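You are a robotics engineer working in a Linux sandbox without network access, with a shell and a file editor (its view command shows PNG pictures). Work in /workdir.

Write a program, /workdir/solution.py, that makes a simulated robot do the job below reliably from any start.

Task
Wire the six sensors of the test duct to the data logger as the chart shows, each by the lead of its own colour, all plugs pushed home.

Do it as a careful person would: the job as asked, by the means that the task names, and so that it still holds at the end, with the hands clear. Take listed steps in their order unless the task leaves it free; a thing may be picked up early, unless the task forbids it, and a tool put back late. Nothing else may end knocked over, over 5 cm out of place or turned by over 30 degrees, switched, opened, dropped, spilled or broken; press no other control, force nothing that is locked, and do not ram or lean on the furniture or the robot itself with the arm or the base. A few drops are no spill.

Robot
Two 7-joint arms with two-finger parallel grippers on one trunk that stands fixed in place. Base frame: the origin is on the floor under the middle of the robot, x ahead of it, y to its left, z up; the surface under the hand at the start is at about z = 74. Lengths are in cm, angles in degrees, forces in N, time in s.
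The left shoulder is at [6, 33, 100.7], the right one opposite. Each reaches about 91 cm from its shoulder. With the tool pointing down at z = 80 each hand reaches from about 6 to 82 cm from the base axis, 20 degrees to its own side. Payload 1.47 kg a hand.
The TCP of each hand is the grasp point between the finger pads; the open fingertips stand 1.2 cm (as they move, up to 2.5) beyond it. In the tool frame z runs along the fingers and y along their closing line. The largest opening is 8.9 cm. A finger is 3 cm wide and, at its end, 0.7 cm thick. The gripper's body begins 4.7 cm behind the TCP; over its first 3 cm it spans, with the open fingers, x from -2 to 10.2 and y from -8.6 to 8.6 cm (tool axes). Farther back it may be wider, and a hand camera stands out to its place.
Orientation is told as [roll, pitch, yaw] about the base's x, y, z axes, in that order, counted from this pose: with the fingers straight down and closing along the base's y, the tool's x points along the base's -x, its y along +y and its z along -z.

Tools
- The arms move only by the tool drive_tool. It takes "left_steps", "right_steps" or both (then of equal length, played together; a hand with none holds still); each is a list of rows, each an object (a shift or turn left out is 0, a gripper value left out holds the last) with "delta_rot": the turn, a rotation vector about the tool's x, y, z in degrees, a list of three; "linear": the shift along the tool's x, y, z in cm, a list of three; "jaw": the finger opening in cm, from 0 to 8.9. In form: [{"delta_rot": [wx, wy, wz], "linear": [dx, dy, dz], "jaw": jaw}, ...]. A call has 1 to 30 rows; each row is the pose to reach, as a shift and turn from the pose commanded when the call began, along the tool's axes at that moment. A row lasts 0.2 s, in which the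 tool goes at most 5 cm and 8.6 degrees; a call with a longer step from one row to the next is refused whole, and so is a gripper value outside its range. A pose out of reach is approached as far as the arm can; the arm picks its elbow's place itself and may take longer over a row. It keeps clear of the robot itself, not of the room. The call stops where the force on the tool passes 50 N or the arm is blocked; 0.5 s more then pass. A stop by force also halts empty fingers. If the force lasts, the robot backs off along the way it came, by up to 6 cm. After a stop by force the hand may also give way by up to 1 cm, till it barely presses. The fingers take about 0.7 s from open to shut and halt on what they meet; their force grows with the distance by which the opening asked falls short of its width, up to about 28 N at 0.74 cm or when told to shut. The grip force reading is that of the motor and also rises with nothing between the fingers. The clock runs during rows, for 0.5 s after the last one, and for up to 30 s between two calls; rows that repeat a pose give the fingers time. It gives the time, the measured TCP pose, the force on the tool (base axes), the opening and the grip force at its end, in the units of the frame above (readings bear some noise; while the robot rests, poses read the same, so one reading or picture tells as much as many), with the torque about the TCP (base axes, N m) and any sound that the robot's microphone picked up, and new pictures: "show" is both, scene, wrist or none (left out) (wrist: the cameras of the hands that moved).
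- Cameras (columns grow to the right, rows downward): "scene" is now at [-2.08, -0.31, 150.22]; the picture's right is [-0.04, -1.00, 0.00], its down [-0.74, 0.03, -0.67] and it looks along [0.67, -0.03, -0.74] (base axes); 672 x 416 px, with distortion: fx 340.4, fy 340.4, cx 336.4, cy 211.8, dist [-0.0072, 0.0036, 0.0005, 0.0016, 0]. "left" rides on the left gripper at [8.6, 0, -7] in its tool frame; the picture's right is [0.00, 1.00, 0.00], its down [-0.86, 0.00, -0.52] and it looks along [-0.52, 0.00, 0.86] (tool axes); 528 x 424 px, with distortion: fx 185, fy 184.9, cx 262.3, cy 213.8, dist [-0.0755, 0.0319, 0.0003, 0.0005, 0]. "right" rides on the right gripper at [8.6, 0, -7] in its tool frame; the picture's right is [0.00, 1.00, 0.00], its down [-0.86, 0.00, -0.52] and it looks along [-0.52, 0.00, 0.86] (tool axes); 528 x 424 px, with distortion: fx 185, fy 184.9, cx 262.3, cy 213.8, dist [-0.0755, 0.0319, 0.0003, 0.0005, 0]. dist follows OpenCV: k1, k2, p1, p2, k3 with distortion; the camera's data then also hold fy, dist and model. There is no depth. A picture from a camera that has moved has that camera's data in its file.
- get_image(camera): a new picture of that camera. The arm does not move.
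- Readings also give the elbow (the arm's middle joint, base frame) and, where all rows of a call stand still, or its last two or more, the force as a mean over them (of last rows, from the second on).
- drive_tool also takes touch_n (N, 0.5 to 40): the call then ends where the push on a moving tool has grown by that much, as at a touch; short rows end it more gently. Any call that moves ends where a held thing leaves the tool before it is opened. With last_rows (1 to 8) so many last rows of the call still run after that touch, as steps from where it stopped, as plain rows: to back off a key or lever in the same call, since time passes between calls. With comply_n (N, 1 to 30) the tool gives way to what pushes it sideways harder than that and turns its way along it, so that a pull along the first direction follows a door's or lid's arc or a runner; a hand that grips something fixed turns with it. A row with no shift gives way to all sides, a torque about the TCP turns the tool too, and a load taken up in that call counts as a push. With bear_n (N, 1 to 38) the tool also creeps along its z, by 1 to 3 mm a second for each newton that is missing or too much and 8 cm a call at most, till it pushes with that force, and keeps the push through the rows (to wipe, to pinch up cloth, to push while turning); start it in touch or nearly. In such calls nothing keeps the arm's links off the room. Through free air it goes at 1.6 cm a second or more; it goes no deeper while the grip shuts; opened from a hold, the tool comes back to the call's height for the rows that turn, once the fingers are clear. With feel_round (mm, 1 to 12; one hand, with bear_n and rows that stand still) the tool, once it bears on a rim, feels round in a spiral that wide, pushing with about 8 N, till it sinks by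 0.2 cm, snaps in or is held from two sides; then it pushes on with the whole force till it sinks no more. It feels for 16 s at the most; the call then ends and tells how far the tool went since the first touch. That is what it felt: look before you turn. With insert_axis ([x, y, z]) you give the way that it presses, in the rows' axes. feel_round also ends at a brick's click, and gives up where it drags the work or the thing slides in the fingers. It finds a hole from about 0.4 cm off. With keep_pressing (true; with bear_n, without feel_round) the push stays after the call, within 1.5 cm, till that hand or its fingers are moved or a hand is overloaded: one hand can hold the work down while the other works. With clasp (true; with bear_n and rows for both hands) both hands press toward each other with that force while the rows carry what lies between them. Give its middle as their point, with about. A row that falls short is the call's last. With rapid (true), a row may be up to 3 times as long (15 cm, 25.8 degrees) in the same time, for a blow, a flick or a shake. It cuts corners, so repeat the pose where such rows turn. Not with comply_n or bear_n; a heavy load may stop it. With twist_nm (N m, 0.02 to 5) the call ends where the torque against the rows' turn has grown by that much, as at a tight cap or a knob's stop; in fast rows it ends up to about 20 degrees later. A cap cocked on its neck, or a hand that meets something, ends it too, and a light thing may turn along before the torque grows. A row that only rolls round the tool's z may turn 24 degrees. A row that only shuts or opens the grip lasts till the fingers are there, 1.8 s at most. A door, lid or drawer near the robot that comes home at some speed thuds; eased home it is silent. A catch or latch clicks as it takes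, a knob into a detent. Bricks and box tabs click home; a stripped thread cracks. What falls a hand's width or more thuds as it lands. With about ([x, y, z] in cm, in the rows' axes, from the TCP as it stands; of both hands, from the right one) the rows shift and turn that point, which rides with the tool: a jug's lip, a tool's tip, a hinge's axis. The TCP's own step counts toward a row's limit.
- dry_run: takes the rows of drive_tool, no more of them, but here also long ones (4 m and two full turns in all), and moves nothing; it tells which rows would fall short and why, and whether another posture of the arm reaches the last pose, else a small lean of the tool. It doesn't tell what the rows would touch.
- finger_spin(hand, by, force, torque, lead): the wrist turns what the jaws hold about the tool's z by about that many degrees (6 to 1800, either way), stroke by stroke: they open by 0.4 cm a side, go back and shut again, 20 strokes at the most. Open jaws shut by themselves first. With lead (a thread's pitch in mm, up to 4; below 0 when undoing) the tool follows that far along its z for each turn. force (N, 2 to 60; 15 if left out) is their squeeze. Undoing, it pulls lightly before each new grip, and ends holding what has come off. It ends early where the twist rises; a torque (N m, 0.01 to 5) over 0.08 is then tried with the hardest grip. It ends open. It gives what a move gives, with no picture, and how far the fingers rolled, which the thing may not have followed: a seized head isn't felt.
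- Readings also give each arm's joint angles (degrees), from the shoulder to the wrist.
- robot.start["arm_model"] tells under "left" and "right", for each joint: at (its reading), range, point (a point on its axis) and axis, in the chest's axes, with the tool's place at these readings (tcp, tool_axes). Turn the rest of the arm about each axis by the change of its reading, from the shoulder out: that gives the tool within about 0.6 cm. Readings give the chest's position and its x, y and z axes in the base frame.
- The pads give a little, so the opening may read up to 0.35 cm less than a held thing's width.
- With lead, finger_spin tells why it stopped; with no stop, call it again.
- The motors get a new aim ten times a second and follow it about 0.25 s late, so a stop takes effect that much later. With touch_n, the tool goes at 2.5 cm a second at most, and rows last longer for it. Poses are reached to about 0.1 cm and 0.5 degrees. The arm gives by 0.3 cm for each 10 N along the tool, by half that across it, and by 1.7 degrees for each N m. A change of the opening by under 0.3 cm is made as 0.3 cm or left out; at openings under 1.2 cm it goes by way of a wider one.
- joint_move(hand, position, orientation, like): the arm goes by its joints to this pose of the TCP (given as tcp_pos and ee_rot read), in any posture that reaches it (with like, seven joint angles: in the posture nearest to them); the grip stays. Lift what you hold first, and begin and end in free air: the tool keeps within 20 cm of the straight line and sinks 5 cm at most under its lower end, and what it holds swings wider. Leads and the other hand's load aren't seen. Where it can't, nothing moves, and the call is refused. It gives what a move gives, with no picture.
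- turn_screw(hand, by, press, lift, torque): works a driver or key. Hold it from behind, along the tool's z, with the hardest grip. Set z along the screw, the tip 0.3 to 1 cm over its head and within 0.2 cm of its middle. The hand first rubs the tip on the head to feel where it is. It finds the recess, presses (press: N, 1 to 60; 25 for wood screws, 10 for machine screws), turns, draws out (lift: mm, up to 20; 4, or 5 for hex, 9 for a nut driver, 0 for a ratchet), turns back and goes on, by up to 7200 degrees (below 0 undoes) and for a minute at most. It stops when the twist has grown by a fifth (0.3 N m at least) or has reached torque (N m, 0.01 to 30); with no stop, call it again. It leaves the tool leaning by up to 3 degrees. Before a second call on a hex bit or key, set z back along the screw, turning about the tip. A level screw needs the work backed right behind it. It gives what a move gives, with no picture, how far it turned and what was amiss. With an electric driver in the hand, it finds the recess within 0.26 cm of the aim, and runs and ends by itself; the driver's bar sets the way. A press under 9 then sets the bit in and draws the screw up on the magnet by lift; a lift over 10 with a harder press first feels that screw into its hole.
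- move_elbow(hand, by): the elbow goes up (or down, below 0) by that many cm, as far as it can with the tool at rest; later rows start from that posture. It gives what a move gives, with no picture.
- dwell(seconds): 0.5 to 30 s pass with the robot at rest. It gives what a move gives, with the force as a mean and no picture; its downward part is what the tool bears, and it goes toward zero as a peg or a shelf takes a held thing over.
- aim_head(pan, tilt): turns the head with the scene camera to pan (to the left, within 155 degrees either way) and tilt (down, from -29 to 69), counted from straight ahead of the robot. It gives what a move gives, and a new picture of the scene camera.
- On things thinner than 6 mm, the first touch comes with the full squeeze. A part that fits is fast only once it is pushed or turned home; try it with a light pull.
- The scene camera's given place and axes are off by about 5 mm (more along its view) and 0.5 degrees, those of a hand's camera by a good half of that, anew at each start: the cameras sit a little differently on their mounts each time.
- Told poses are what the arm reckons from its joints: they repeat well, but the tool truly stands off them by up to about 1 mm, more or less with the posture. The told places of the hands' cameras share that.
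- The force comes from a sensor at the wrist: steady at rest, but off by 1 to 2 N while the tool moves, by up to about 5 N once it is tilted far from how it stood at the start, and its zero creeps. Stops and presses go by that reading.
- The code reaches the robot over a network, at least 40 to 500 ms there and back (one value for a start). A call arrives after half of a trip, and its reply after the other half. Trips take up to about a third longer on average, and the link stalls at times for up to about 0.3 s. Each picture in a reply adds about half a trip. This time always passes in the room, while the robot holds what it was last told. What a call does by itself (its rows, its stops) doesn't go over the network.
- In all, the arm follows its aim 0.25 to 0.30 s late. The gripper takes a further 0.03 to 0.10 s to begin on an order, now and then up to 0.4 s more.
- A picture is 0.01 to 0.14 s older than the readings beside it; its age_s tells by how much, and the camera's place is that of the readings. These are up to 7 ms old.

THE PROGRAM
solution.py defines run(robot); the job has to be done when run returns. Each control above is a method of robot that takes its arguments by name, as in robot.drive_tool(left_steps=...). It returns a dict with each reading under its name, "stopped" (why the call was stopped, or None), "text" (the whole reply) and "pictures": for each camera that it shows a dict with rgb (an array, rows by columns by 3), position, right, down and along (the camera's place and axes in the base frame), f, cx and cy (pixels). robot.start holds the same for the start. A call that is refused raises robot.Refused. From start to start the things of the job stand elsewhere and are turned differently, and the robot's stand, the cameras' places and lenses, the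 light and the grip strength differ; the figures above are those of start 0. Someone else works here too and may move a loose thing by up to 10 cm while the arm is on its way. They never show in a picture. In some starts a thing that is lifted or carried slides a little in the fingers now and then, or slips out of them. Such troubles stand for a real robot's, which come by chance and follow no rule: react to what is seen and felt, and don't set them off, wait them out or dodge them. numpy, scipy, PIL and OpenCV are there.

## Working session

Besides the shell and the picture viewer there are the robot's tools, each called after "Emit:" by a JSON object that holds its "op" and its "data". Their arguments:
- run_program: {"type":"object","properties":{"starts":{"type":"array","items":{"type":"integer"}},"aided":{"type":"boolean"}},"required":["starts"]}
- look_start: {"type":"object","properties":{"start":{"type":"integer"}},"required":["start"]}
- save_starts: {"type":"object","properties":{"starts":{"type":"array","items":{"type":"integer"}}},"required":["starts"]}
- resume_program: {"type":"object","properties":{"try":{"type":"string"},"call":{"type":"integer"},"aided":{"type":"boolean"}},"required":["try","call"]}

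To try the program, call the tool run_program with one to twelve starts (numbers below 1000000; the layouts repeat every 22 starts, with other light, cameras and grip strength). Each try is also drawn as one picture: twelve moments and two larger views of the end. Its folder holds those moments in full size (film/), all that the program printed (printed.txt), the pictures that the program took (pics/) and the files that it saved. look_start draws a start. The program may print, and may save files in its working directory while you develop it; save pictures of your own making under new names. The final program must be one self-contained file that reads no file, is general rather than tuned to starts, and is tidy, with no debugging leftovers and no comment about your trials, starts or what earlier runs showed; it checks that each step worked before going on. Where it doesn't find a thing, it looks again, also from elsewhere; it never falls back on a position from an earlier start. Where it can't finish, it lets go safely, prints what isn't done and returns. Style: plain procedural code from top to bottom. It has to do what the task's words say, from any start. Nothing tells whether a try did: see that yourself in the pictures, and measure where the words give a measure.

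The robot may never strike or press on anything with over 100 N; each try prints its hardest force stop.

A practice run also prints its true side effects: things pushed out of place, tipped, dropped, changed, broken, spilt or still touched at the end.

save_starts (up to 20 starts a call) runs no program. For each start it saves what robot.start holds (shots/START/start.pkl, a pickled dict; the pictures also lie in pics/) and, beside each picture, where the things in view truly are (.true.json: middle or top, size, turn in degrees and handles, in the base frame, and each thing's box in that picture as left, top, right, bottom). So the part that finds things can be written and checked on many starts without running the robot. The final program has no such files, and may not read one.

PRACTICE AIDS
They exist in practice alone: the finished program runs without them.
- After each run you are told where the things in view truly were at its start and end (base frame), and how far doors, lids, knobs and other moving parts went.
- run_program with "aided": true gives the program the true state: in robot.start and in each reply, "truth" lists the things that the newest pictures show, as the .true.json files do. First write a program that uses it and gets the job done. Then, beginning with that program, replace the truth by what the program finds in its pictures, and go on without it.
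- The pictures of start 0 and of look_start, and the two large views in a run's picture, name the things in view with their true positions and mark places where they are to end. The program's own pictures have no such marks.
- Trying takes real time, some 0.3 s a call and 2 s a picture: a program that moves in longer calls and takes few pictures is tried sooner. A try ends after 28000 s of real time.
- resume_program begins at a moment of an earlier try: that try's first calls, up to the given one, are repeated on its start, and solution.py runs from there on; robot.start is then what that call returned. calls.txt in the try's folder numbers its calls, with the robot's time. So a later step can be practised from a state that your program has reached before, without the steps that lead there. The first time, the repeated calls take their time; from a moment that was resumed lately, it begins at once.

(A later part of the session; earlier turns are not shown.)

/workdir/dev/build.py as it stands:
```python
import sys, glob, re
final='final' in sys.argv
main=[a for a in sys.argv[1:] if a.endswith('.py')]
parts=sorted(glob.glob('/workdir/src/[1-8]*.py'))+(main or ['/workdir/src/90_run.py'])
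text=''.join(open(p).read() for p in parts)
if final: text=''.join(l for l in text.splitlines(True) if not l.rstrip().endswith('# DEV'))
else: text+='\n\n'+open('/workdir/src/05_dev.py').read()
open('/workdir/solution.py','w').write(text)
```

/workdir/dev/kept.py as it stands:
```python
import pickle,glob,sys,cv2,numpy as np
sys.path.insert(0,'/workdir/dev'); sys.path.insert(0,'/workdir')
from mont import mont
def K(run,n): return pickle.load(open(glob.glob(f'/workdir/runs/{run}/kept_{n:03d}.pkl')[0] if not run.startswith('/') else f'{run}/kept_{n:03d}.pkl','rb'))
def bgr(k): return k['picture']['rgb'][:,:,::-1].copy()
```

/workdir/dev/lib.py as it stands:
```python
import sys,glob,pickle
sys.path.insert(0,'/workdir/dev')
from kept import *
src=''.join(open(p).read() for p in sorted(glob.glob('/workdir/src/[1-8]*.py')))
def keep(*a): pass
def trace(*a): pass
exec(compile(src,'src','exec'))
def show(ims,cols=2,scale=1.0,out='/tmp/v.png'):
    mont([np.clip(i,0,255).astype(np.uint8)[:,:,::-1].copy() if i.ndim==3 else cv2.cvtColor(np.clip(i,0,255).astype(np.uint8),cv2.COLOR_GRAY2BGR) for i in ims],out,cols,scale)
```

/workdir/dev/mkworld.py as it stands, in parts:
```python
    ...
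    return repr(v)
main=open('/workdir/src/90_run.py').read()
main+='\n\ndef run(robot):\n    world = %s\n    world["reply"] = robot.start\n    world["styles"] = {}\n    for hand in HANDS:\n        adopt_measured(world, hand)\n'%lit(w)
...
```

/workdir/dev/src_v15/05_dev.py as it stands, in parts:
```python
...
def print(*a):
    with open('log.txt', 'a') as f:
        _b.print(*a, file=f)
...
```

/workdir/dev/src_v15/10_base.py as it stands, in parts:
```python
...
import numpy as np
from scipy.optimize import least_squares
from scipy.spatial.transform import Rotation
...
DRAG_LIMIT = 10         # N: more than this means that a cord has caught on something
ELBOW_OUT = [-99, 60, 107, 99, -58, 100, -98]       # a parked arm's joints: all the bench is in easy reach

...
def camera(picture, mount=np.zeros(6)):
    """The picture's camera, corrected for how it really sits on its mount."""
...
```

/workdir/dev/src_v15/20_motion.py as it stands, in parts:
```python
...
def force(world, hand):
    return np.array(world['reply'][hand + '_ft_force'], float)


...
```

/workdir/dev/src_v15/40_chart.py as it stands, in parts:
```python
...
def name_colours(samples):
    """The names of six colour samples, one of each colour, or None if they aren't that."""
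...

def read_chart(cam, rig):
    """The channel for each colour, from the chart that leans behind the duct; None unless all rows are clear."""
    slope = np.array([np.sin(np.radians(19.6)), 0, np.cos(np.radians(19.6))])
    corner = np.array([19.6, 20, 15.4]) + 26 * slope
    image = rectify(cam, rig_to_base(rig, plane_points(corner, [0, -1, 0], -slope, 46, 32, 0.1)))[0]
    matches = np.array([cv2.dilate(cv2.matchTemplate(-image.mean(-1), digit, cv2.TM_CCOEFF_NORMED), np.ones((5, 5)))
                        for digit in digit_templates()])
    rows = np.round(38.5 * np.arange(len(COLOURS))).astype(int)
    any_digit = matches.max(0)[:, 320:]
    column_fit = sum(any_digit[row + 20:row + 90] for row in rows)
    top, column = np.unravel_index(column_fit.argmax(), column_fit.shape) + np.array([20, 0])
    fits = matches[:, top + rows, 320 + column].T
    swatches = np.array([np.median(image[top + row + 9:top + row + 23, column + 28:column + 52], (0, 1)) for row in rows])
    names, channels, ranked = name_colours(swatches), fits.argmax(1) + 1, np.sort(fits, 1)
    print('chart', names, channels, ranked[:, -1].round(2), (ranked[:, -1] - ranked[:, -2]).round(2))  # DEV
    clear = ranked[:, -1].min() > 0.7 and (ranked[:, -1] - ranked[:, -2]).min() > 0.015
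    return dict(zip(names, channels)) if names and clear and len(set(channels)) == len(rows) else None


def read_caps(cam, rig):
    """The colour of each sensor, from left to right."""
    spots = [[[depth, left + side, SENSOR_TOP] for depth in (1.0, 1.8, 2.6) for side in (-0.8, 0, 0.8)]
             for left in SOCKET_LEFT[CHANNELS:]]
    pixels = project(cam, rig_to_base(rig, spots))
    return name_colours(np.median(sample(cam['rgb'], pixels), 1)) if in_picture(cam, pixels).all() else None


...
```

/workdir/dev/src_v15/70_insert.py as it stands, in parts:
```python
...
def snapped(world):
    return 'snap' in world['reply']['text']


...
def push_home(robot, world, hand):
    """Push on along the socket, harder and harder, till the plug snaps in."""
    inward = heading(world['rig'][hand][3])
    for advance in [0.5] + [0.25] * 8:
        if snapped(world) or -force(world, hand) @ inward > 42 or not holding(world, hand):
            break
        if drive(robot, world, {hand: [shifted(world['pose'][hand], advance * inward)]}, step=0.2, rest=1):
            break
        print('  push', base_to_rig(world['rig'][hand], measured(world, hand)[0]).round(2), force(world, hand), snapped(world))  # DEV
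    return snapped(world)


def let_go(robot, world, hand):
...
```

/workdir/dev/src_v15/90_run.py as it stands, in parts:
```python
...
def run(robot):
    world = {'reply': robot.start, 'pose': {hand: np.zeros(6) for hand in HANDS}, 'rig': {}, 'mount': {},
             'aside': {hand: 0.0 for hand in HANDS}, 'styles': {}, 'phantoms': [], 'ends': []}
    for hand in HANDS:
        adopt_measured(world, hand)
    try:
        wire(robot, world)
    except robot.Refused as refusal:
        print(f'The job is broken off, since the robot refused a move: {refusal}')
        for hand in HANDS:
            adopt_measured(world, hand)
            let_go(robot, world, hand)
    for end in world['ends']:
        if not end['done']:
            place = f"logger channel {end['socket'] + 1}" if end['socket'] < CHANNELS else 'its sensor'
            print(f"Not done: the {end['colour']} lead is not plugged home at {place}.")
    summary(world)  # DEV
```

```bash
cd /workdir && python3 - <<'E'
p='src/10_base.py'; s=open(p).read()
s=s.replace("from scipy.optimize import least_squares","from scipy.optimize import least_squares, linear_sum_assignment")
open(p,'w').write(s)
p='src/40_chart.py'; s=open(p).read()
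a=s.index("    names, channels, ranked ="); b=s.index("def read_caps")
s=s[:a]+'''    names, digits = name_colours(swatches), name_digits(fits)
    print('chart', names, digits)  # DEV
    return dict(zip(names, digits)) if names and digits else None


'''+s[b:]
s=s.replace('''def read_chart(cam, rig):''','''def name_digits(fits):
    """The digits, no two alike, that fit the chart's rows best, or None if another choice fits nearly as well."""
    rows, columns = linear_sum_assignment(fits, maximize=True)
    rivals = []
    for row, column in zip(rows, columns):
        without = fits.copy()
        without[row, column] = -1
        rivals.append(without[linear_sum_assignment(without, maximize=True)].sum())
    chosen = fits[rows, columns]
    print('digits', chosen.round(2), (chosen.sum() - np.array(rivals)).round(3))  # DEV
    return (columns + 1).tolist() if chosen.min() > 0.7 and chosen.sum() - max(rivals) > 0.015 else None


def read_chart(cam, rig):''')
open(p,'w').write(s)
p='src/70_insert.py'; s=open(p).read()
s=s.replace('''    """Push on along the socket, harder and harder, till the plug snaps in."""''','''    """Push on along the socket till the plug snaps in. Each time that it doesn't, the next push may be firmer."""''')
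s=s.replace("-force(world, hand) @ inward > 42 or","-force(world, hand) @ inward > world['push'] or")
s=s.replace('''snapped(world))  # DEV
    return snapped(world)''','''snapped(world))  # DEV
    if not snapped(world):
        world['push'] = min(world['push'] + 3, PUSH_LIMIT)
    return snapped(world)''')
open(p,'w').write(s)
p='src/10_base.py'; s=open(p).read()
s=s.replace("ELBOW_OUT =","FIRST_PUSH, PUSH_LIMIT = 30, 42     # N\nELBOW_OUT =")
open(p,'w').write(s)
p='src/90_run.py'; s=open(p).read()
s=s.replace("'styles': {}, 'phantoms': [], 'ends': []}","'push': FIRST_PUSH, 'styles': {}, 'phantoms': [], 'ends': []}")
open(p,'w').write(s)
E
python3 - <<'E' | grep -v "^chart" | sed 's/.*\] \[//; s/\]//' | awk '{m=9; for(i=1;i<=NF;i++) if($i<m) m=$i; print m, $0}' | sort -n | head -8
import sys; sys.path.insert(0,'/workdir/dev')
from lib import *
for run in sorted(glob.glob('runs/01[2357]_*')):
    run=run.split('/')[-1]; k=K(run,9); w=k['world']
    r=read_chart(camera(k['picture'],w['mount']['right']),w['rig']['right'])
    assert list(r.values())==[3,1,6,4,8,7]
E
```

```text
0.053 0.198 0.459 0.053 0.26  0.053 0.257
0.06 0.19  0.455 0.06  0.297 0.06  0.274
0.064 0.22  0.482 0.064 0.246 0.064 0.262
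0.067 0.209 0.474 0.067 0.252 0.067 0.267
0.069 0.178 0.415 0.069 0.273 0.069 0.275
0.069 0.219 0.452 0.069 0.286 0.069 0.272
0.071 0.193 0.431 0.071 0.328 0.071 0.262
0.072 0.188 0.438 0.072 0.275 0.072 0.265
```

```bash
cd /workdir && python3 dev/build.py
```

```text
(no output)
```

Emit:
{"op": "run_program", "data": {"starts": [44,49,50,52,54,56,58,59,61,64,67,82], "aided": true}}

```text
start 44: the program ran to its end; ended at 510 s after 305 calls; force stops 0; side effects: none; picture: runs/018_start44/film.png
truly, at the start (base frame, cm): red lead middle [46.0, 1.2, 74.4]; red plug middle [49.2, 36.8, 74.7], turned -4.0 degrees; red plug middle [43.5, -34.4, 74.7], turned 180.0 degrees; yellow lead middle [64.9, -3.9, 74.3]; yellow plug middle [66.5, 32.6, 74.7], turned 178.0 degrees; yellow plug middle [63.3, -40.5, 74.7], turned -3.0 degrees; green lead middle [44.6, -13.7, 74.3]; green plug middle [41.7, 22.9, 74.7], turned 0.0 degrees; green plug middle [47.7, -50.5, 74.7], turned -178.0 degrees; blue lead middle [47.9, -0.8, 74.4]; blue plug middle [41.9, 34.1, 74.7], turned -174.0 degrees; blue plug middle [54.9, -35.4, 74.7], turned 18.0 degrees; white lead middle [50.2, -9.2, 74.3]; white plug middle [51.4, 27.2, 74.7], turned -3.0 degrees; white plug middle [49.0, -45.5, 74.7], turned -4.0 degrees; orange lead middle [57.2, -5.2, 74.3]
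truly, at the end (base frame, cm): red lead middle [52.2, 6.4, 75.8]; red plug middle [69.5, 20.9, 79.0], turned -87.0 degrees; red plug middle [69.5, -9.0, 79.0], turned -91.0 degrees; yellow lead middle [54.1, 6.9, 75.8]; yellow plug middle [69.5, 29.3, 79.0], turned 88.0 degrees; yellow plug middle [69.5, -15.0, 79.0], turned 91.0 degrees; green lead middle [51.1, -7.1, 76.0]; green plug middle [69.5, 8.3, 79.0], turned 97.0 degrees; green plug middle [69.4, -21.0, 79.0], turned -89.0 degrees; blue lead middle [54.0, -4.8, 76.1]; blue plug middle [69.5, 16.7, 79.0], turned 90.0 degrees; blue plug middle [69.5, -27.0, 79.0], turned 91.0 degrees; white lead middle [53.8, -12.5, 76.0]; white plug middle [69.5, -0.1, 79.0], turned -89.0 degrees; white plug middle [69.4, -33.0, 79.0], turned -92.0 degrees; orange lead middle [54.1, -16.5, 75.6]
DONE 12 tries 12 gaps [-0.1, -0.2, -0.05, -0.05, -0.05, -0.1, -0.05, -0.0, 0.05, 0.15, 0.1, 0.25]

start 49: the program ran to its end; ended at 562 s after 347 calls; force stops 0; side effects: none; picture: runs/018_start49/film.png
truly, at the start (base frame, cm): red lead middle [60.8, -14.9, 74.3]; red plug middle [67.3, 20.2, 74.7], turned 173.0 degrees; red plug middle [54.3, -49.9, 74.7], turned 174.0 degrees; yellow lead middle [52.2, 4.4, 74.3]; yellow plug middle [52.5, 41.0, 74.7], turned 180.0 degrees; yellow plug middle [52.0, -32.1, 74.7], turned 0.0 degrees; green lead middle [43.3, -12.0, 74.3]; green plug middle [40.1, 25.2, 74.7], turned -175.0 degrees; green plug middle [46.5, -49.3, 74.7], turned 4.0 degrees; blue lead middle [64.2, -12.5, 74.4]; blue plug middle [64.8, 22.8, 74.7], turned 168.0 degrees; blue plug middle [64.2, -48.0, 74.7], turned -1.0 degrees; white lead middle [46.0, -6.3, 74.3]; white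 plug middle [47.2, 30.3, 74.7], turned -2.0 degrees; white plug middle [44.8, -42.8, 74.8], turned -133.0 degrees; orange lead middle [59.7, -2.6, 74.4]
truly, at the end (base frame, cm): red lead middle [54.6, 0.9, 75.8]; red plug middle [69.4, 20.9, 79.0], turned -88.0 degrees; red plug middle [69.3, -9.0, 79.0], turned -90.0 degrees; yellow lead middle [53.9, 6.8, 75.9]; yellow plug middle [69.5, 29.3, 79.0], turned -88.0 degrees; yellow plug middle [69.5, -15.0, 79.0], turned -92.0 degrees; green lead middle [51.0, -5.9, 76.0]; green plug middle [69.4, 8.3, 79.0], turned 89.0 degrees; green plug middle [69.3, -21.0, 79.0], turned 88.0 degrees; blue lead middle [54.5, -5.5, 75.9]; blue plug middle [69.5, 16.7, 79.0], turned -83.0 degrees; blue plug middle [69.5, -27.0, 79.0], turned 93.0 degrees; white lead middle [52.4, -14.4, 75.9]; white plug middle [69.5, -0.1, 79.0], turned -89.0 degrees; white plug middle [69.4, -33.0, 79.0], turned -92.0 degrees; orange lead middle [54.3, -14.4, 75.9]
DONE 12 tries 13 gaps [0.05, 0.05, -0.0, -0.05, -0.0, 0.1, -0.0, -0.0, 0.05, 0.05, -0.05, -0.05]

start 50: the program ran to its end; ended at 644 s after 334 calls; force stops 0; side effects: none; picture: runs/018_start50/film.png
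truly, at the start (base frame, cm): red lead middle [43.9, 8.8, 74.3]; red plug middle [49.6, 44.0, 74.7], turned 173.0 degrees; red plug middle [38.3, -26.4, 74.7], turned -9.0 degrees; yellow lead middle [58.7, 0.1, 74.3]; yellow plug middle [57.7, 36.6, 74.7], turned -178.0 degrees; yellow plug middle [59.7, -36.5, 74.7], turned 1.0 degrees; green lead middle [32.7, -9.6, 74.3]; green plug middle [31.8, 27.8, 74.7], turned -178.0 degrees; green plug middle [33.8, -46.9, 74.7], turned 1.0 degrees; blue lead middle [46.8, -9.1, 74.5]; blue plug middle [41.1, 25.7, 74.7], turned -172.0 degrees; blue plug middle [50.3, -44.3, 74.7], turned 6.0 degrees; white lead middle [46.2, 6.7, 74.4]; white plug middle [44.8, 42.9, 74.7], turned 172.0 degrees; white plug middle [45.5, -29.5, 74.7], turned -14.0 degrees; orange lead middle [46.7, -2.5, 74.4]
truly, at the end (base frame, cm): red lead middle [43.0, 8.4, 75.9]; red plug middle [59.5, 25.9, 79.0], turned 89.0 degrees; red plug middle [59.4, -4.0, 79.0], turned 90.0 degrees; yellow lead middle [45.8, 9.0, 75.8]; yellow plug middle [59.4, 34.3, 78.9], turned -90.0 degrees; yellow plug middle [59.3, -10.1, 79.0], turned -90.0 degrees; green lead middle [41.0, -1.8, 75.9]; green plug middle [59.4, 13.3, 79.0], turned 33.0 degrees; green plug middle [59.4, -16.0, 79.0], turned -90.0 degrees; blue lead middle [44.2, -1.3, 76.1]; blue plug middle [59.3, 21.7, 79.0], turned -88.0 degrees; blue plug middle [59.5, -22.0, 79.0], turned 92.0 degrees; white lead middle [43.2, -7.6, 75.9]; white plug middle [59.5, 4.9, 79.0], turned -89.0 degrees; white plug middle [59.4, -28.0, 79.0], turned 93.0 degrees; orange lead middle [44.1, -9.2, 75.8]
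DONE 12 tries 12 gaps [-0.1, -0.0, 0.1, 0.1, -0.0, -0.0, 0.1, -0.1, -0.05, -0.0, -0.1, -0.1]

start 52: the program ran to its end; ended at 479 s after 314 calls; force stops 0; side effects: none; picture: runs/018_start52/film.png
truly, at the start (base frame, cm): red lead middle [51.0, -18.7, 74.4]; red plug middle [50.7, 17.0, 74.7], turned -1.0 degrees; red plug middle [50.8, -54.3, 74.7], turned -177.0 degrees; yellow lead middle [56.3, 0.0, 74.5]; yellow plug middle [52.6, 35.1, 74.7], turned -3.0 degrees; yellow plug middle [56.3, -35.2, 74.7], turned 177.0 degrees; green lead middle [36.9, 2.5, 74.3]; green plug middle [38.2, 39.8, 74.7], turned 178.0 degrees; green plug middle [35.7, -34.9, 74.7], turned -2.0 degrees; blue lead middle [59.0, -0.6, 74.3]; blue plug middle [56.4, 35.1, 74.7], turned 4.0 degrees; blue plug middle [61.6, -36.3, 74.7], turned -174.0 degrees; white lead middle [40.8, -6.3, 74.3]; white plug middle [41.3, 30.2, 74.7], turned -1.0 degrees; white plug middle [40.3, -42.9, 74.7], turned 179.0 degrees; orange lead middle [53.6, -10.1, 74.4]
truly, at the end (base frame, cm): red lead middle [48.9, -4.5, 76.0]; red plug middle [64.4, 15.9, 79.0], turned -87.0 degrees; red plug middle [64.5, -14.0, 79.0], turned -90.0 degrees; yellow lead middle [49.3, 0.8, 75.7]; yellow plug middle [64.5, 24.3, 79.0], turned -88.0 degrees; yellow plug middle [64.5, -20.0, 79.0], turned -92.0 degrees; green lead middle [46.2, -9.9, 76.0]; green plug middle [64.5, 3.3, 79.0], turned -90.0 degrees; green plug middle [64.5, -26.0, 79.0], turned 100.0 degrees; blue lead middle [50.1, -8.0, 75.7]; blue plug middle [64.5, 11.7, 79.0], turned -89.0 degrees; blue plug middle [64.5, -32.0, 79.0], turned -94.0 degrees; white lead middle [46.9, -21.1, 75.9]; white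 plug middle [64.4, -5.1, 79.0], turned -89.0 degrees; white plug middle [64.4, -38.0, 79.0], turned 117.0 degrees; orange lead middle [49.3, -18.6, 75.8]
DONE 12 tries 13 gaps [-0.0, -0.05, -0.05, -0.05, -0.1, -0.1, -0.1, -0.05, 0.05, -0.05, -0.05, -0.0]

start 54: the program ran to its end; ended at 576 s after 311 calls; force stops 0; side effects: none; picture: runs/018_start54/film.png
truly, at the start (base frame, cm): red lead middle [57.3, -4.2, 74.4]; red plug middle [50.4, 30.2, 74.7], turned 6.0 degrees; red plug middle [63.0, -38.1, 74.7], turned 171.0 degrees; yellow lead middle [66.8, -17.0, 74.3]; yellow plug middle [65.2, 19.5, 74.7], turned -177.0 degrees; yellow plug middle [68.5, -53.5, 74.7], turned 3.0 degrees; green lead middle [44.9, 2.3, 74.3]; green plug middle [46.9, 39.6, 74.7], turned -2.0 degrees; green plug middle [43.0, -35.0, 74.7], turned -3.0 degrees; blue lead middle [59.3, -7.4, 74.4]; blue plug middle [63.5, 27.8, 74.7], turned 172.0 degrees; blue plug middle [53.8, -42.3, 74.7], turned -4.0 degrees; white lead middle [48.9, -16.4, 74.4]; white plug middle [41.0, 19.0, 74.7], turned 24.0 degrees; white plug middle [52.7, -52.8, 74.7], turned -173.0 degrees; orange lead middle [57.2, -10.2, 74.3]
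truly, at the end (base frame, cm): red lead middle [58.2, 2.8, 75.9]; red plug middle [69.5, 15.9, 79.0], turned -88.0 degrees; red plug middle [69.5, -14.0, 79.0], turned -90.0 degrees; yellow lead middle [55.1, 2.9, 75.5]; yellow plug middle [69.5, 24.3, 79.0], turned 87.0 degrees; yellow plug middle [69.4, -20.0, 79.0], turned 90.0 degrees; green lead middle [52.2, -6.6, 75.9]; green plug middle [69.4, 3.3, 79.0], turned -86.0 degrees; green plug middle [69.5, -26.0, 79.0], turned 89.0 degrees; blue lead middle [55.1, -11.2, 75.6]; blue plug middle [69.5, 11.7, 79.0], turned 89.0 degrees; blue plug middle [69.4, -32.0, 78.9], turned 165.0 degrees; white lead middle [51.9, -22.6, 75.8]; white plug middle [69.4, -5.1, 78.9], turned -89.0 degrees; white plug middle [69.4, -38.0, 78.9], turned -91.0 degrees; orange lead middle [55.3, -17.8, 75.7]
DONE 12 tries 12 gaps [-0.05, -0.05, -0.05, -0.0, 0.05, -0.05, -0.05, 0.1, 0.15, 0.1, -0.05, -0.05]

start 56: the program ran to its end; ended at 534 s after 340 calls; force stops 0; side effects: none; picture: runs/018_start56/film.png
truly, at the start (base frame, cm): red lead middle [52.0, 2.7, 74.3]; red plug middle [49.0, 37.9, 74.7], turned -178.0 degrees; red plug middle [55.3, -32.5, 74.7], turned 2.0 degrees; yellow lead middle [57.7, -12.7, 74.3]; yellow plug middle [55.8, 23.8, 74.7], turned -177.0 degrees; yellow plug middle [59.6, -49.3, 74.7], turned 3.0 degrees; green lead middle [44.3, -17.5, 74.5]; green plug middle [42.2, 17.6, 74.7], turned -154.0 degrees; green plug middle [40.6, -53.1, 74.7], turned 9.0 degrees; blue lead middle [52.0, -3.3, 74.5]; blue plug middle [47.8, 31.8, 74.7], turned -178.0 degrees; blue plug middle [54.4, -38.6, 74.7], turned 4.0 degrees; white lead middle [38.2, -2.4, 74.4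]; white plug middle [39.7, 33.8, 74.7], turned -14.0 degrees; white plug middle [43.1, -38.4, 74.7], turned -158.0 degrees; orange lead middle [48.0, -11.6, 74.3]
truly, at the end (base frame, cm): red lead middle [52.3, -0.3, 76.0]; red plug middle [59.5, 15.9, 79.0], turned -91.0 degrees; red plug middle [59.5, -14.0, 79.0], turned 89.0 degrees; yellow lead middle [45.6, -1.5, 75.9]; yellow plug middle [59.5, 24.3, 79.0], turned -88.0 degrees; yellow plug middle [59.4, -20.0, 78.9], turned -97.0 degrees; green lead middle [41.3, -13.0, 75.8]; green plug middle [59.5, 3.3, 79.0], turned 81.0 degrees; green plug middle [59.3, -26.0, 79.0], turned -91.0 degrees; blue lead middle [46.3, -8.1, 75.7]; blue plug middle [59.4, 11.7, 79.0], turned 89.0 degrees; blue plug middle [59.5, -32.0, 79.0], turned 90.0 degrees; white lead middle [42.2, -19.2, 75.8]; white plug middle [59.4, -5.1, 79.0], turned -91.0 degrees; white plug middle [59.3, -38.0, 79.0], turned -92.0 degrees; orange lead middle [45.5, -18.8, 75.5]
DONE 12 tries 12 gaps [-0.05, -0.1, -0.1, 0.05, -0.1, 0.1, -0.05, -0.05, -0.05, 0.15, -0.0, 0.1]

start 58: the program ran to its end; ended at 502 s after 333 calls; force stops 0; side effects: none; picture: runs/018_start58/film.png
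truly, at the start (base frame, cm): red lead middle [52.7, -10.8, 74.4]; red plug middle [55.6, 24.6, 74.7], turned -173.0 degrees; red plug middle [48.5, -46.1, 74.7], turned 0.0 degrees; yellow lead middle [66.2, -23.1, 74.4]; yellow plug middle [62.3, 12.8, 74.7], turned 178.0 degrees; yellow plug middle [69.3, -59.2, 74.7], turned 5.0 degrees; green lead middle [43.1, -8.1, 74.3]; green plug middle [42.2, 29.3, 74.7], turned -178.0 degrees; green plug middle [44.0, -45.5, 74.7], turned 1.0 degrees; blue lead middle [51.4, -15.9, 74.3]; blue plug middle [49.8, 18.4, 74.7], turned -19.0 degrees; blue plug middle [53.4, -51.1, 74.7], turned -177.0 degrees; white lead middle [49.0, -22.5, 74.3]; white plug middle [53.1, 12.0, 74.7], turned -25.0 degrees; white plug middle [49.8, -58.4, 74.7], turned 174.0 degrees; orange lead middle [62.9, -20.2, 74.3]
truly, at the end (base frame, cm): red lead middle [53.6, -13.1, 76.1]; red plug middle [69.5, 5.9, 79.0], turned 88.0 degrees; red plug middle [69.4, -24.0, 79.0], turned 90.0 degrees; yellow lead middle [54.4, -9.0, 75.6]; yellow plug middle [69.4, 14.3, 79.0], turned 88.0 degrees; yellow plug middle [69.4, -30.0, 79.0], turned 92.0 degrees; green lead middle [51.1, -20.4, 75.9]; green plug middle [69.4, -6.7, 79.0], turned -90.0 degrees; green plug middle [69.4, -36.0, 79.0], turned 88.0 degrees; blue lead middle [54.0, -19.8, 75.9]; blue plug middle [69.5, 1.7, 79.0], turned -90.0 degrees; blue plug middle [69.3, -42.0, 79.0], turned -94.0 degrees; white lead middle [53.5, -28.2, 75.9]; white plug middle [69.4, -15.1, 79.0], turned -90.0 degrees; white plug middle [69.5, -48.0, 79.0], turned -92.0 degrees; orange lead middle [60.8, -27.3, 75.9]
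DONE 12 tries 12 gaps [-0.05, -0.0, 0.05, -0.05, -0.05, -0.1, -0.1, 0.1, -0.1, -0.05, -0.1, -0.1]

start 59: the program ran to its end; ended at 625 s after 411 calls; force stops 0; side effects: none; picture: runs/018_start59/film.png
truly, at the start (base frame, cm): red lead middle [53.1, -4.5, 74.3]; red plug middle [54.8, 31.2, 74.7], turned 177.0 degrees; red plug middle [51.3, -40.2, 74.7], turned -2.0 degrees; yellow lead middle [49.3, -1.8, 74.3]; yellow plug middle [50.7, 34.2, 74.7], turned -172.0 degrees; yellow plug middle [47.3, -37.1, 74.7], turned -167.0 degrees; green lead middle [42.3, -6.8, 74.3]; green plug middle [41.3, 30.6, 74.7], turned -178.0 degrees; green plug middle [43.3, -44.1, 74.7], turned 1.0 degrees; blue lead middle [53.7, -13.5, 74.3]; blue plug middle [56.3, 22.2, 74.7], turned -9.0 degrees; blue plug middle [52.2, -49.2, 74.7], turned 178.0 degrees; white lead middle [47.8, -22.2, 74.4]; white plug middle [45.3, 13.9, 74.7], turned 176.0 degrees; white plug middle [51.8, -58.4, 74.7], turned 5.0 degrees; orange lead middle [64.2, -16.2, 74.3]
truly, at the end (base frame, cm): red lead middle [53.2, -8.7, 75.9]; red plug middle [69.5, 10.9, 79.0], turned -87.0 degrees; red plug middle [69.5, -19.0, 79.0], turned -90.0 degrees; yellow lead middle [53.8, -3.2, 75.9]; yellow plug middle [69.5, 19.3, 79.0], turned -89.0 degrees; yellow plug middle [69.4, -25.0, 78.9], turned -95.0 degrees; green lead middle [51.7, -14.6, 76.0]; green plug middle [69.4, -1.7, 79.0], turned 90.0 degrees; green plug middle [69.5, -31.0, 79.0], turned 91.0 degrees; blue lead middle [54.2, -15.4, 75.8]; blue plug middle [69.4, 6.7, 79.0], turned -44.0 degrees; blue plug middle [69.4, -37.0, 79.0], turned -88.0 degrees; white lead middle [52.7, -24.6,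 75.8]; white plug middle [69.4, -10.1, 79.0], turned 77.0 degrees; white plug middle [69.4, -43.0, 79.0], turned 94.0 degrees; orange lead middle [53.8, -26.5, 75.7]
DONE 12 tries 13 gaps [-0.1, -0.1, -0.1, 0.05, -0.0, -0.0, 0.05, -0.1, -0.05, 0.15, -0.05, -0.0]

start 61: the program ran to its end; ended at 510 s after 309 calls; force stops 0; side effects: none; picture: runs/018_start61/film.png
truly, at the start (base frame, cm): red lead middle [48.6, -26.8, 74.3]; red plug middle [55.8, 7.8, 74.7], turned 175.0 degrees; red plug middle [43.1, -62.0, 74.7], turned -11.0 degrees; yellow lead middle [51.8, -2.2, 74.4]; yellow plug middle [53.3, 33.0, 74.7], turned 4.0 degrees; yellow plug middle [49.7, -36.1, 74.7], turned 146.0 degrees; green lead middle [31.4, -11.9, 74.3]; green plug middle [31.1, 25.4, 74.7], turned -179.0 degrees; green plug middle [31.7, -49.3, 74.7], turned 0.0 degrees; blue lead middle [39.9, -3.3, 74.4]; blue plug middle [32.3, 31.3, 74.7], turned 9.0 degrees; blue plug middle [42.3, -38.3, 74.7], turned 173.0 degrees; white lead middle [40.2, -18.5, 74.3]; white plug middle [38.4, 17.4, 74.7], turned -158.0 degrees; white plug middle [38.6, -54.8, 74.7], turned 0.0 degrees; orange lead middle [53.8, -2.7, 74.5]
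truly, at the end (base frame, cm): red lead middle [44.8, -10.3, 76.0]; red plug middle [59.4, 10.9, 79.0], turned 89.0 degrees; red plug middle [59.4, -19.0, 79.0], turned 93.0 degrees; yellow lead middle [44.2, -3.8, 75.9]; yellow plug middle [59.4, 19.3, 78.9], turned -83.0 degrees; yellow plug middle [59.5, -25.0, 79.0], turned -92.0 degrees; green lead middle [41.1, -15.5, 76.0]; green plug middle [59.5, -1.7, 79.0], turned -90.0 degrees; green plug middle [59.5, -31.0, 79.0], turned 100.0 degrees; blue lead middle [44.5, -13.4, 75.9]; blue plug middle [59.5, 6.7, 79.0], turned -91.0 degrees; blue plug middle [59.4, -37.0, 79.0], turned -93.0 degrees; white lead middle [43.3, -22.2, 76.0]; white plug middle [59.3, -10.1, 79.0], turned 89.0 degrees; white plug middle [59.5, -43.0, 79.0], turned 91.0 degrees; orange lead middle [43.7, -26.1, 75.8]
DONE 12 tries 12 gaps [0.05, -0.0, -0.05, -0.0, -0.1, -0.0, -0.1, -0.0, 0.15, 0.05, 0.05, 0.05]

start 64: the program ran to its end; ended at 643 s after 345 calls; force stops 0; side effects: none; picture: runs/018_start64/film.png
truly, at the start (base frame, cm): red lead middle [57.5, -20.6, 74.3]; red plug middle [55.6, 15.1, 74.7], turned -177.0 degrees; red plug middle [59.5, -56.3, 74.7], turned 3.0 degrees; yellow lead middle [66.7, -2.1, 74.4]; yellow plug middle [63.0, 34.1, 74.7], turned 5.0 degrees; yellow plug middle [68.8, -38.4, 74.7], turned -176.0 degrees; green lead middle [45.5, -0.2, 74.4]; green plug middle [48.9, 37.0, 74.7], turned -179.0 degrees; green plug middle [43.1, -37.5, 74.7], turned -4.0 degrees; blue lead middle [52.2, -11.7, 74.3]; blue plug middle [51.3, 24.1, 74.7], turned 0.0 degrees; blue plug middle [52.9, -47.4, 74.7], turned -1.0 degrees; white lead middle [47.4, 0.8, 74.3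]; white plug middle [43.3, 36.0, 74.7], turned -12.0 degrees; white plug middle [51.2, -35.1, 74.7], turned -176.0 degrees; orange lead middle [65.2, -10.1, 74.3]
truly, at the end (base frame, cm): red lead middle [54.2, -5.0, 76.0]; red plug middle [69.4, 15.9, 79.0], turned -88.0 degrees; red plug middle [69.5, -14.0, 79.0], turned -89.0 degrees; yellow lead middle [54.6, 2.6, 75.7]; yellow plug middle [69.5, 24.3, 79.0], turned -89.0 degrees; yellow plug middle [69.5, -20.0, 79.0], turned -97.0 degrees; green lead middle [52.6, -7.2, 76.0]; green plug middle [69.4, 3.3, 79.0], turned -89.0 degrees; green plug middle [69.5, -26.0, 79.0], turned 91.0 degrees; blue lead middle [54.1, -10.5, 76.0]; blue plug middle [69.5, 11.7, 79.0], turned -89.0 degrees; blue plug middle [69.5, -32.0, 79.0], turned -91.0 degrees; white lead middle [53.8, -17.4, 75.9]; white plug middle [69.4, -5.1, 79.0], turned -90.0 degrees; white plug middle [69.4, -38.0, 79.0], turned -93.0 degrees; orange lead middle [56.4, -17.9, 76.1]
DONE 12 tries 12 gaps [0.05, -0.1, -0.05, -0.05, -0.0, -0.05, -0.1, -0.05, -0.05, 0.05, -0.0, 0.1]

start 67: the program ran to its end; ended at 704 s after 367 calls; force stops 0; side effects: none; picture: runs/018_start67/film.png
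truly, at the start (base frame, cm): red lead middle [52.6, 4.0, 74.3]; red plug middle [54.8, 39.7, 74.7], turned 177.0 degrees; red plug middle [50.5, -31.7, 74.7], turned -4.0 degrees; yellow lead middle [59.9, -4.9, 74.4]; yellow plug middle [60.8, 31.6, 74.7], turned -2.0 degrees; yellow plug middle [54.0, -40.3, 74.7], turned 154.0 degrees; green lead middle [35.8, -9.8, 74.3]; green plug middle [35.1, 27.6, 74.7], turned -179.0 degrees; green plug middle [36.5, -47.1, 74.7], turned 1.0 degrees; blue lead middle [49.4, -9.9, 74.3]; blue plug middle [49.1, 25.9, 74.7], turned 0.0 degrees; blue plug middle [49.7, -45.7, 74.7], turned -120.0 degrees; white lead middle [40.1, 6.1, 74.3]; white plug middle [41.9, 42.6, 74.7], turned -3.0 degrees; white plug middle [38.3, -30.5, 74.7], turned 177.0 degrees; orange lead middle [58.9, -13.9, 74.3]
truly, at the end (base frame, cm): red lead middle [48.3, 1.7, 75.8]; red plug middle [64.5, 20.9, 79.0], turned -87.0 degrees; red plug middle [64.3, -9.0, 79.0], turned -89.0 degrees; yellow lead middle [49.6, 6.9, 75.5]; yellow plug middle [64.5, 29.3, 78.9], turned -85.0 degrees; yellow plug middle [64.4, -15.0, 79.0], turned -90.0 degrees; green lead middle [46.9, -2.5, 75.9]; green plug middle [64.4, 8.3, 79.0], turned -79.0 degrees; green plug middle [64.4, -21.0, 79.0], turned -92.0 degrees; blue lead middle [50.1, -3.2, 75.7]; blue plug middle [64.5, 16.7, 79.0], turned -79.0 degrees; blue plug middle [64.4, -27.0, 78.9], turned -98.0 degrees; white lead middle [47.9, -17.6, 75.7]; white plug middle [64.4, -0.1, 79.0], turned -87.0 degrees; white plug middle [64.4, -33.1, 79.0], turned 113.0 degrees; orange lead middle [51.2, -13.8, 75.9]
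DONE 12 tries 13 gaps [-0.05, -0.0, -0.05, -0.0, 0.1, -0.0, -0.05, 0.1, 0.1, 0.05, 0.15, -0.1]

start 82: the program ran to its end; ended at 50 s after 18 calls; force stops 0; side effects: none; picture: runs/018_start82/film.png
truly, at the start (base frame, cm): red lead middle [56.4, -17.6, 74.6]; red plug middle [61.1, 17.4, 74.7], turned 3.0 degrees; red plug middle [52.7, -52.6, 74.7], turned 179.0 degrees; yellow lead middle [58.2, -3.2, 74.3]; yellow plug middle [56.6, 32.3, 74.7], turned 170.0 degrees; yellow plug middle [60.4, -39.0, 74.7], turned 2.0 degrees; green lead middle [40.6, -16.4, 74.3]; green plug middle [38.1, 20.9, 74.7], turned 4.0 degrees; green plug middle [43.0, -53.7, 74.7], turned -176.0 degrees; blue lead middle [53.7, -11.8, 74.4]; blue plug middle [49.4, 23.5, 74.7], turned 2.0 degrees; blue plug middle [60.1, -47.0, 74.7], turned -175.0 degrees; white lead middle [45.4, -1.7, 74.4]; white plug middle [49.5, 34.6, 74.7], turned -7.0 degrees; white plug middle [39.2, -37.7, 74.7], turned 169.0 degrees; orange lead middle [55.4, -10.8, 74.5]
truly, at the end (base frame, cm): red lead middle [56.4, -17.6, 74.6]; red plug middle [61.1, 17.4, 74.7], turned 3.0 degrees; red plug middle [52.7, -52.6, 74.7], turned 179.0 degrees; yellow lead middle [58.2, -3.2, 74.3]; yellow plug middle [56.6, 32.3, 74.7], turned 170.0 degrees; yellow plug middle [60.4, -39.0, 74.7], turned 2.0 degrees; green lead middle [40.6, -16.4, 74.3]; green plug middle [38.1, 20.9, 74.7], turned 4.0 degrees; green plug middle [43.0, -53.7, 74.7], turned -176.0 degrees; blue lead middle [53.7, -11.8, 74.4]; blue plug middle [49.4, 23.5, 74.7], turned 2.0 degrees; blue plug middle [60.1, -47.0, 74.7], turned -175.0 degrees; white lead middle [45.4, -1.7, 74.4]; white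 plug middle [49.5, 34.6, 74.7], turned -7.0 degrees; white plug middle [39.2, -37.7, 74.7], turned 169.0 degrees; orange lead middle [55.4, -10.8, 74.5]
DONE 0 tries 0 gaps []
```

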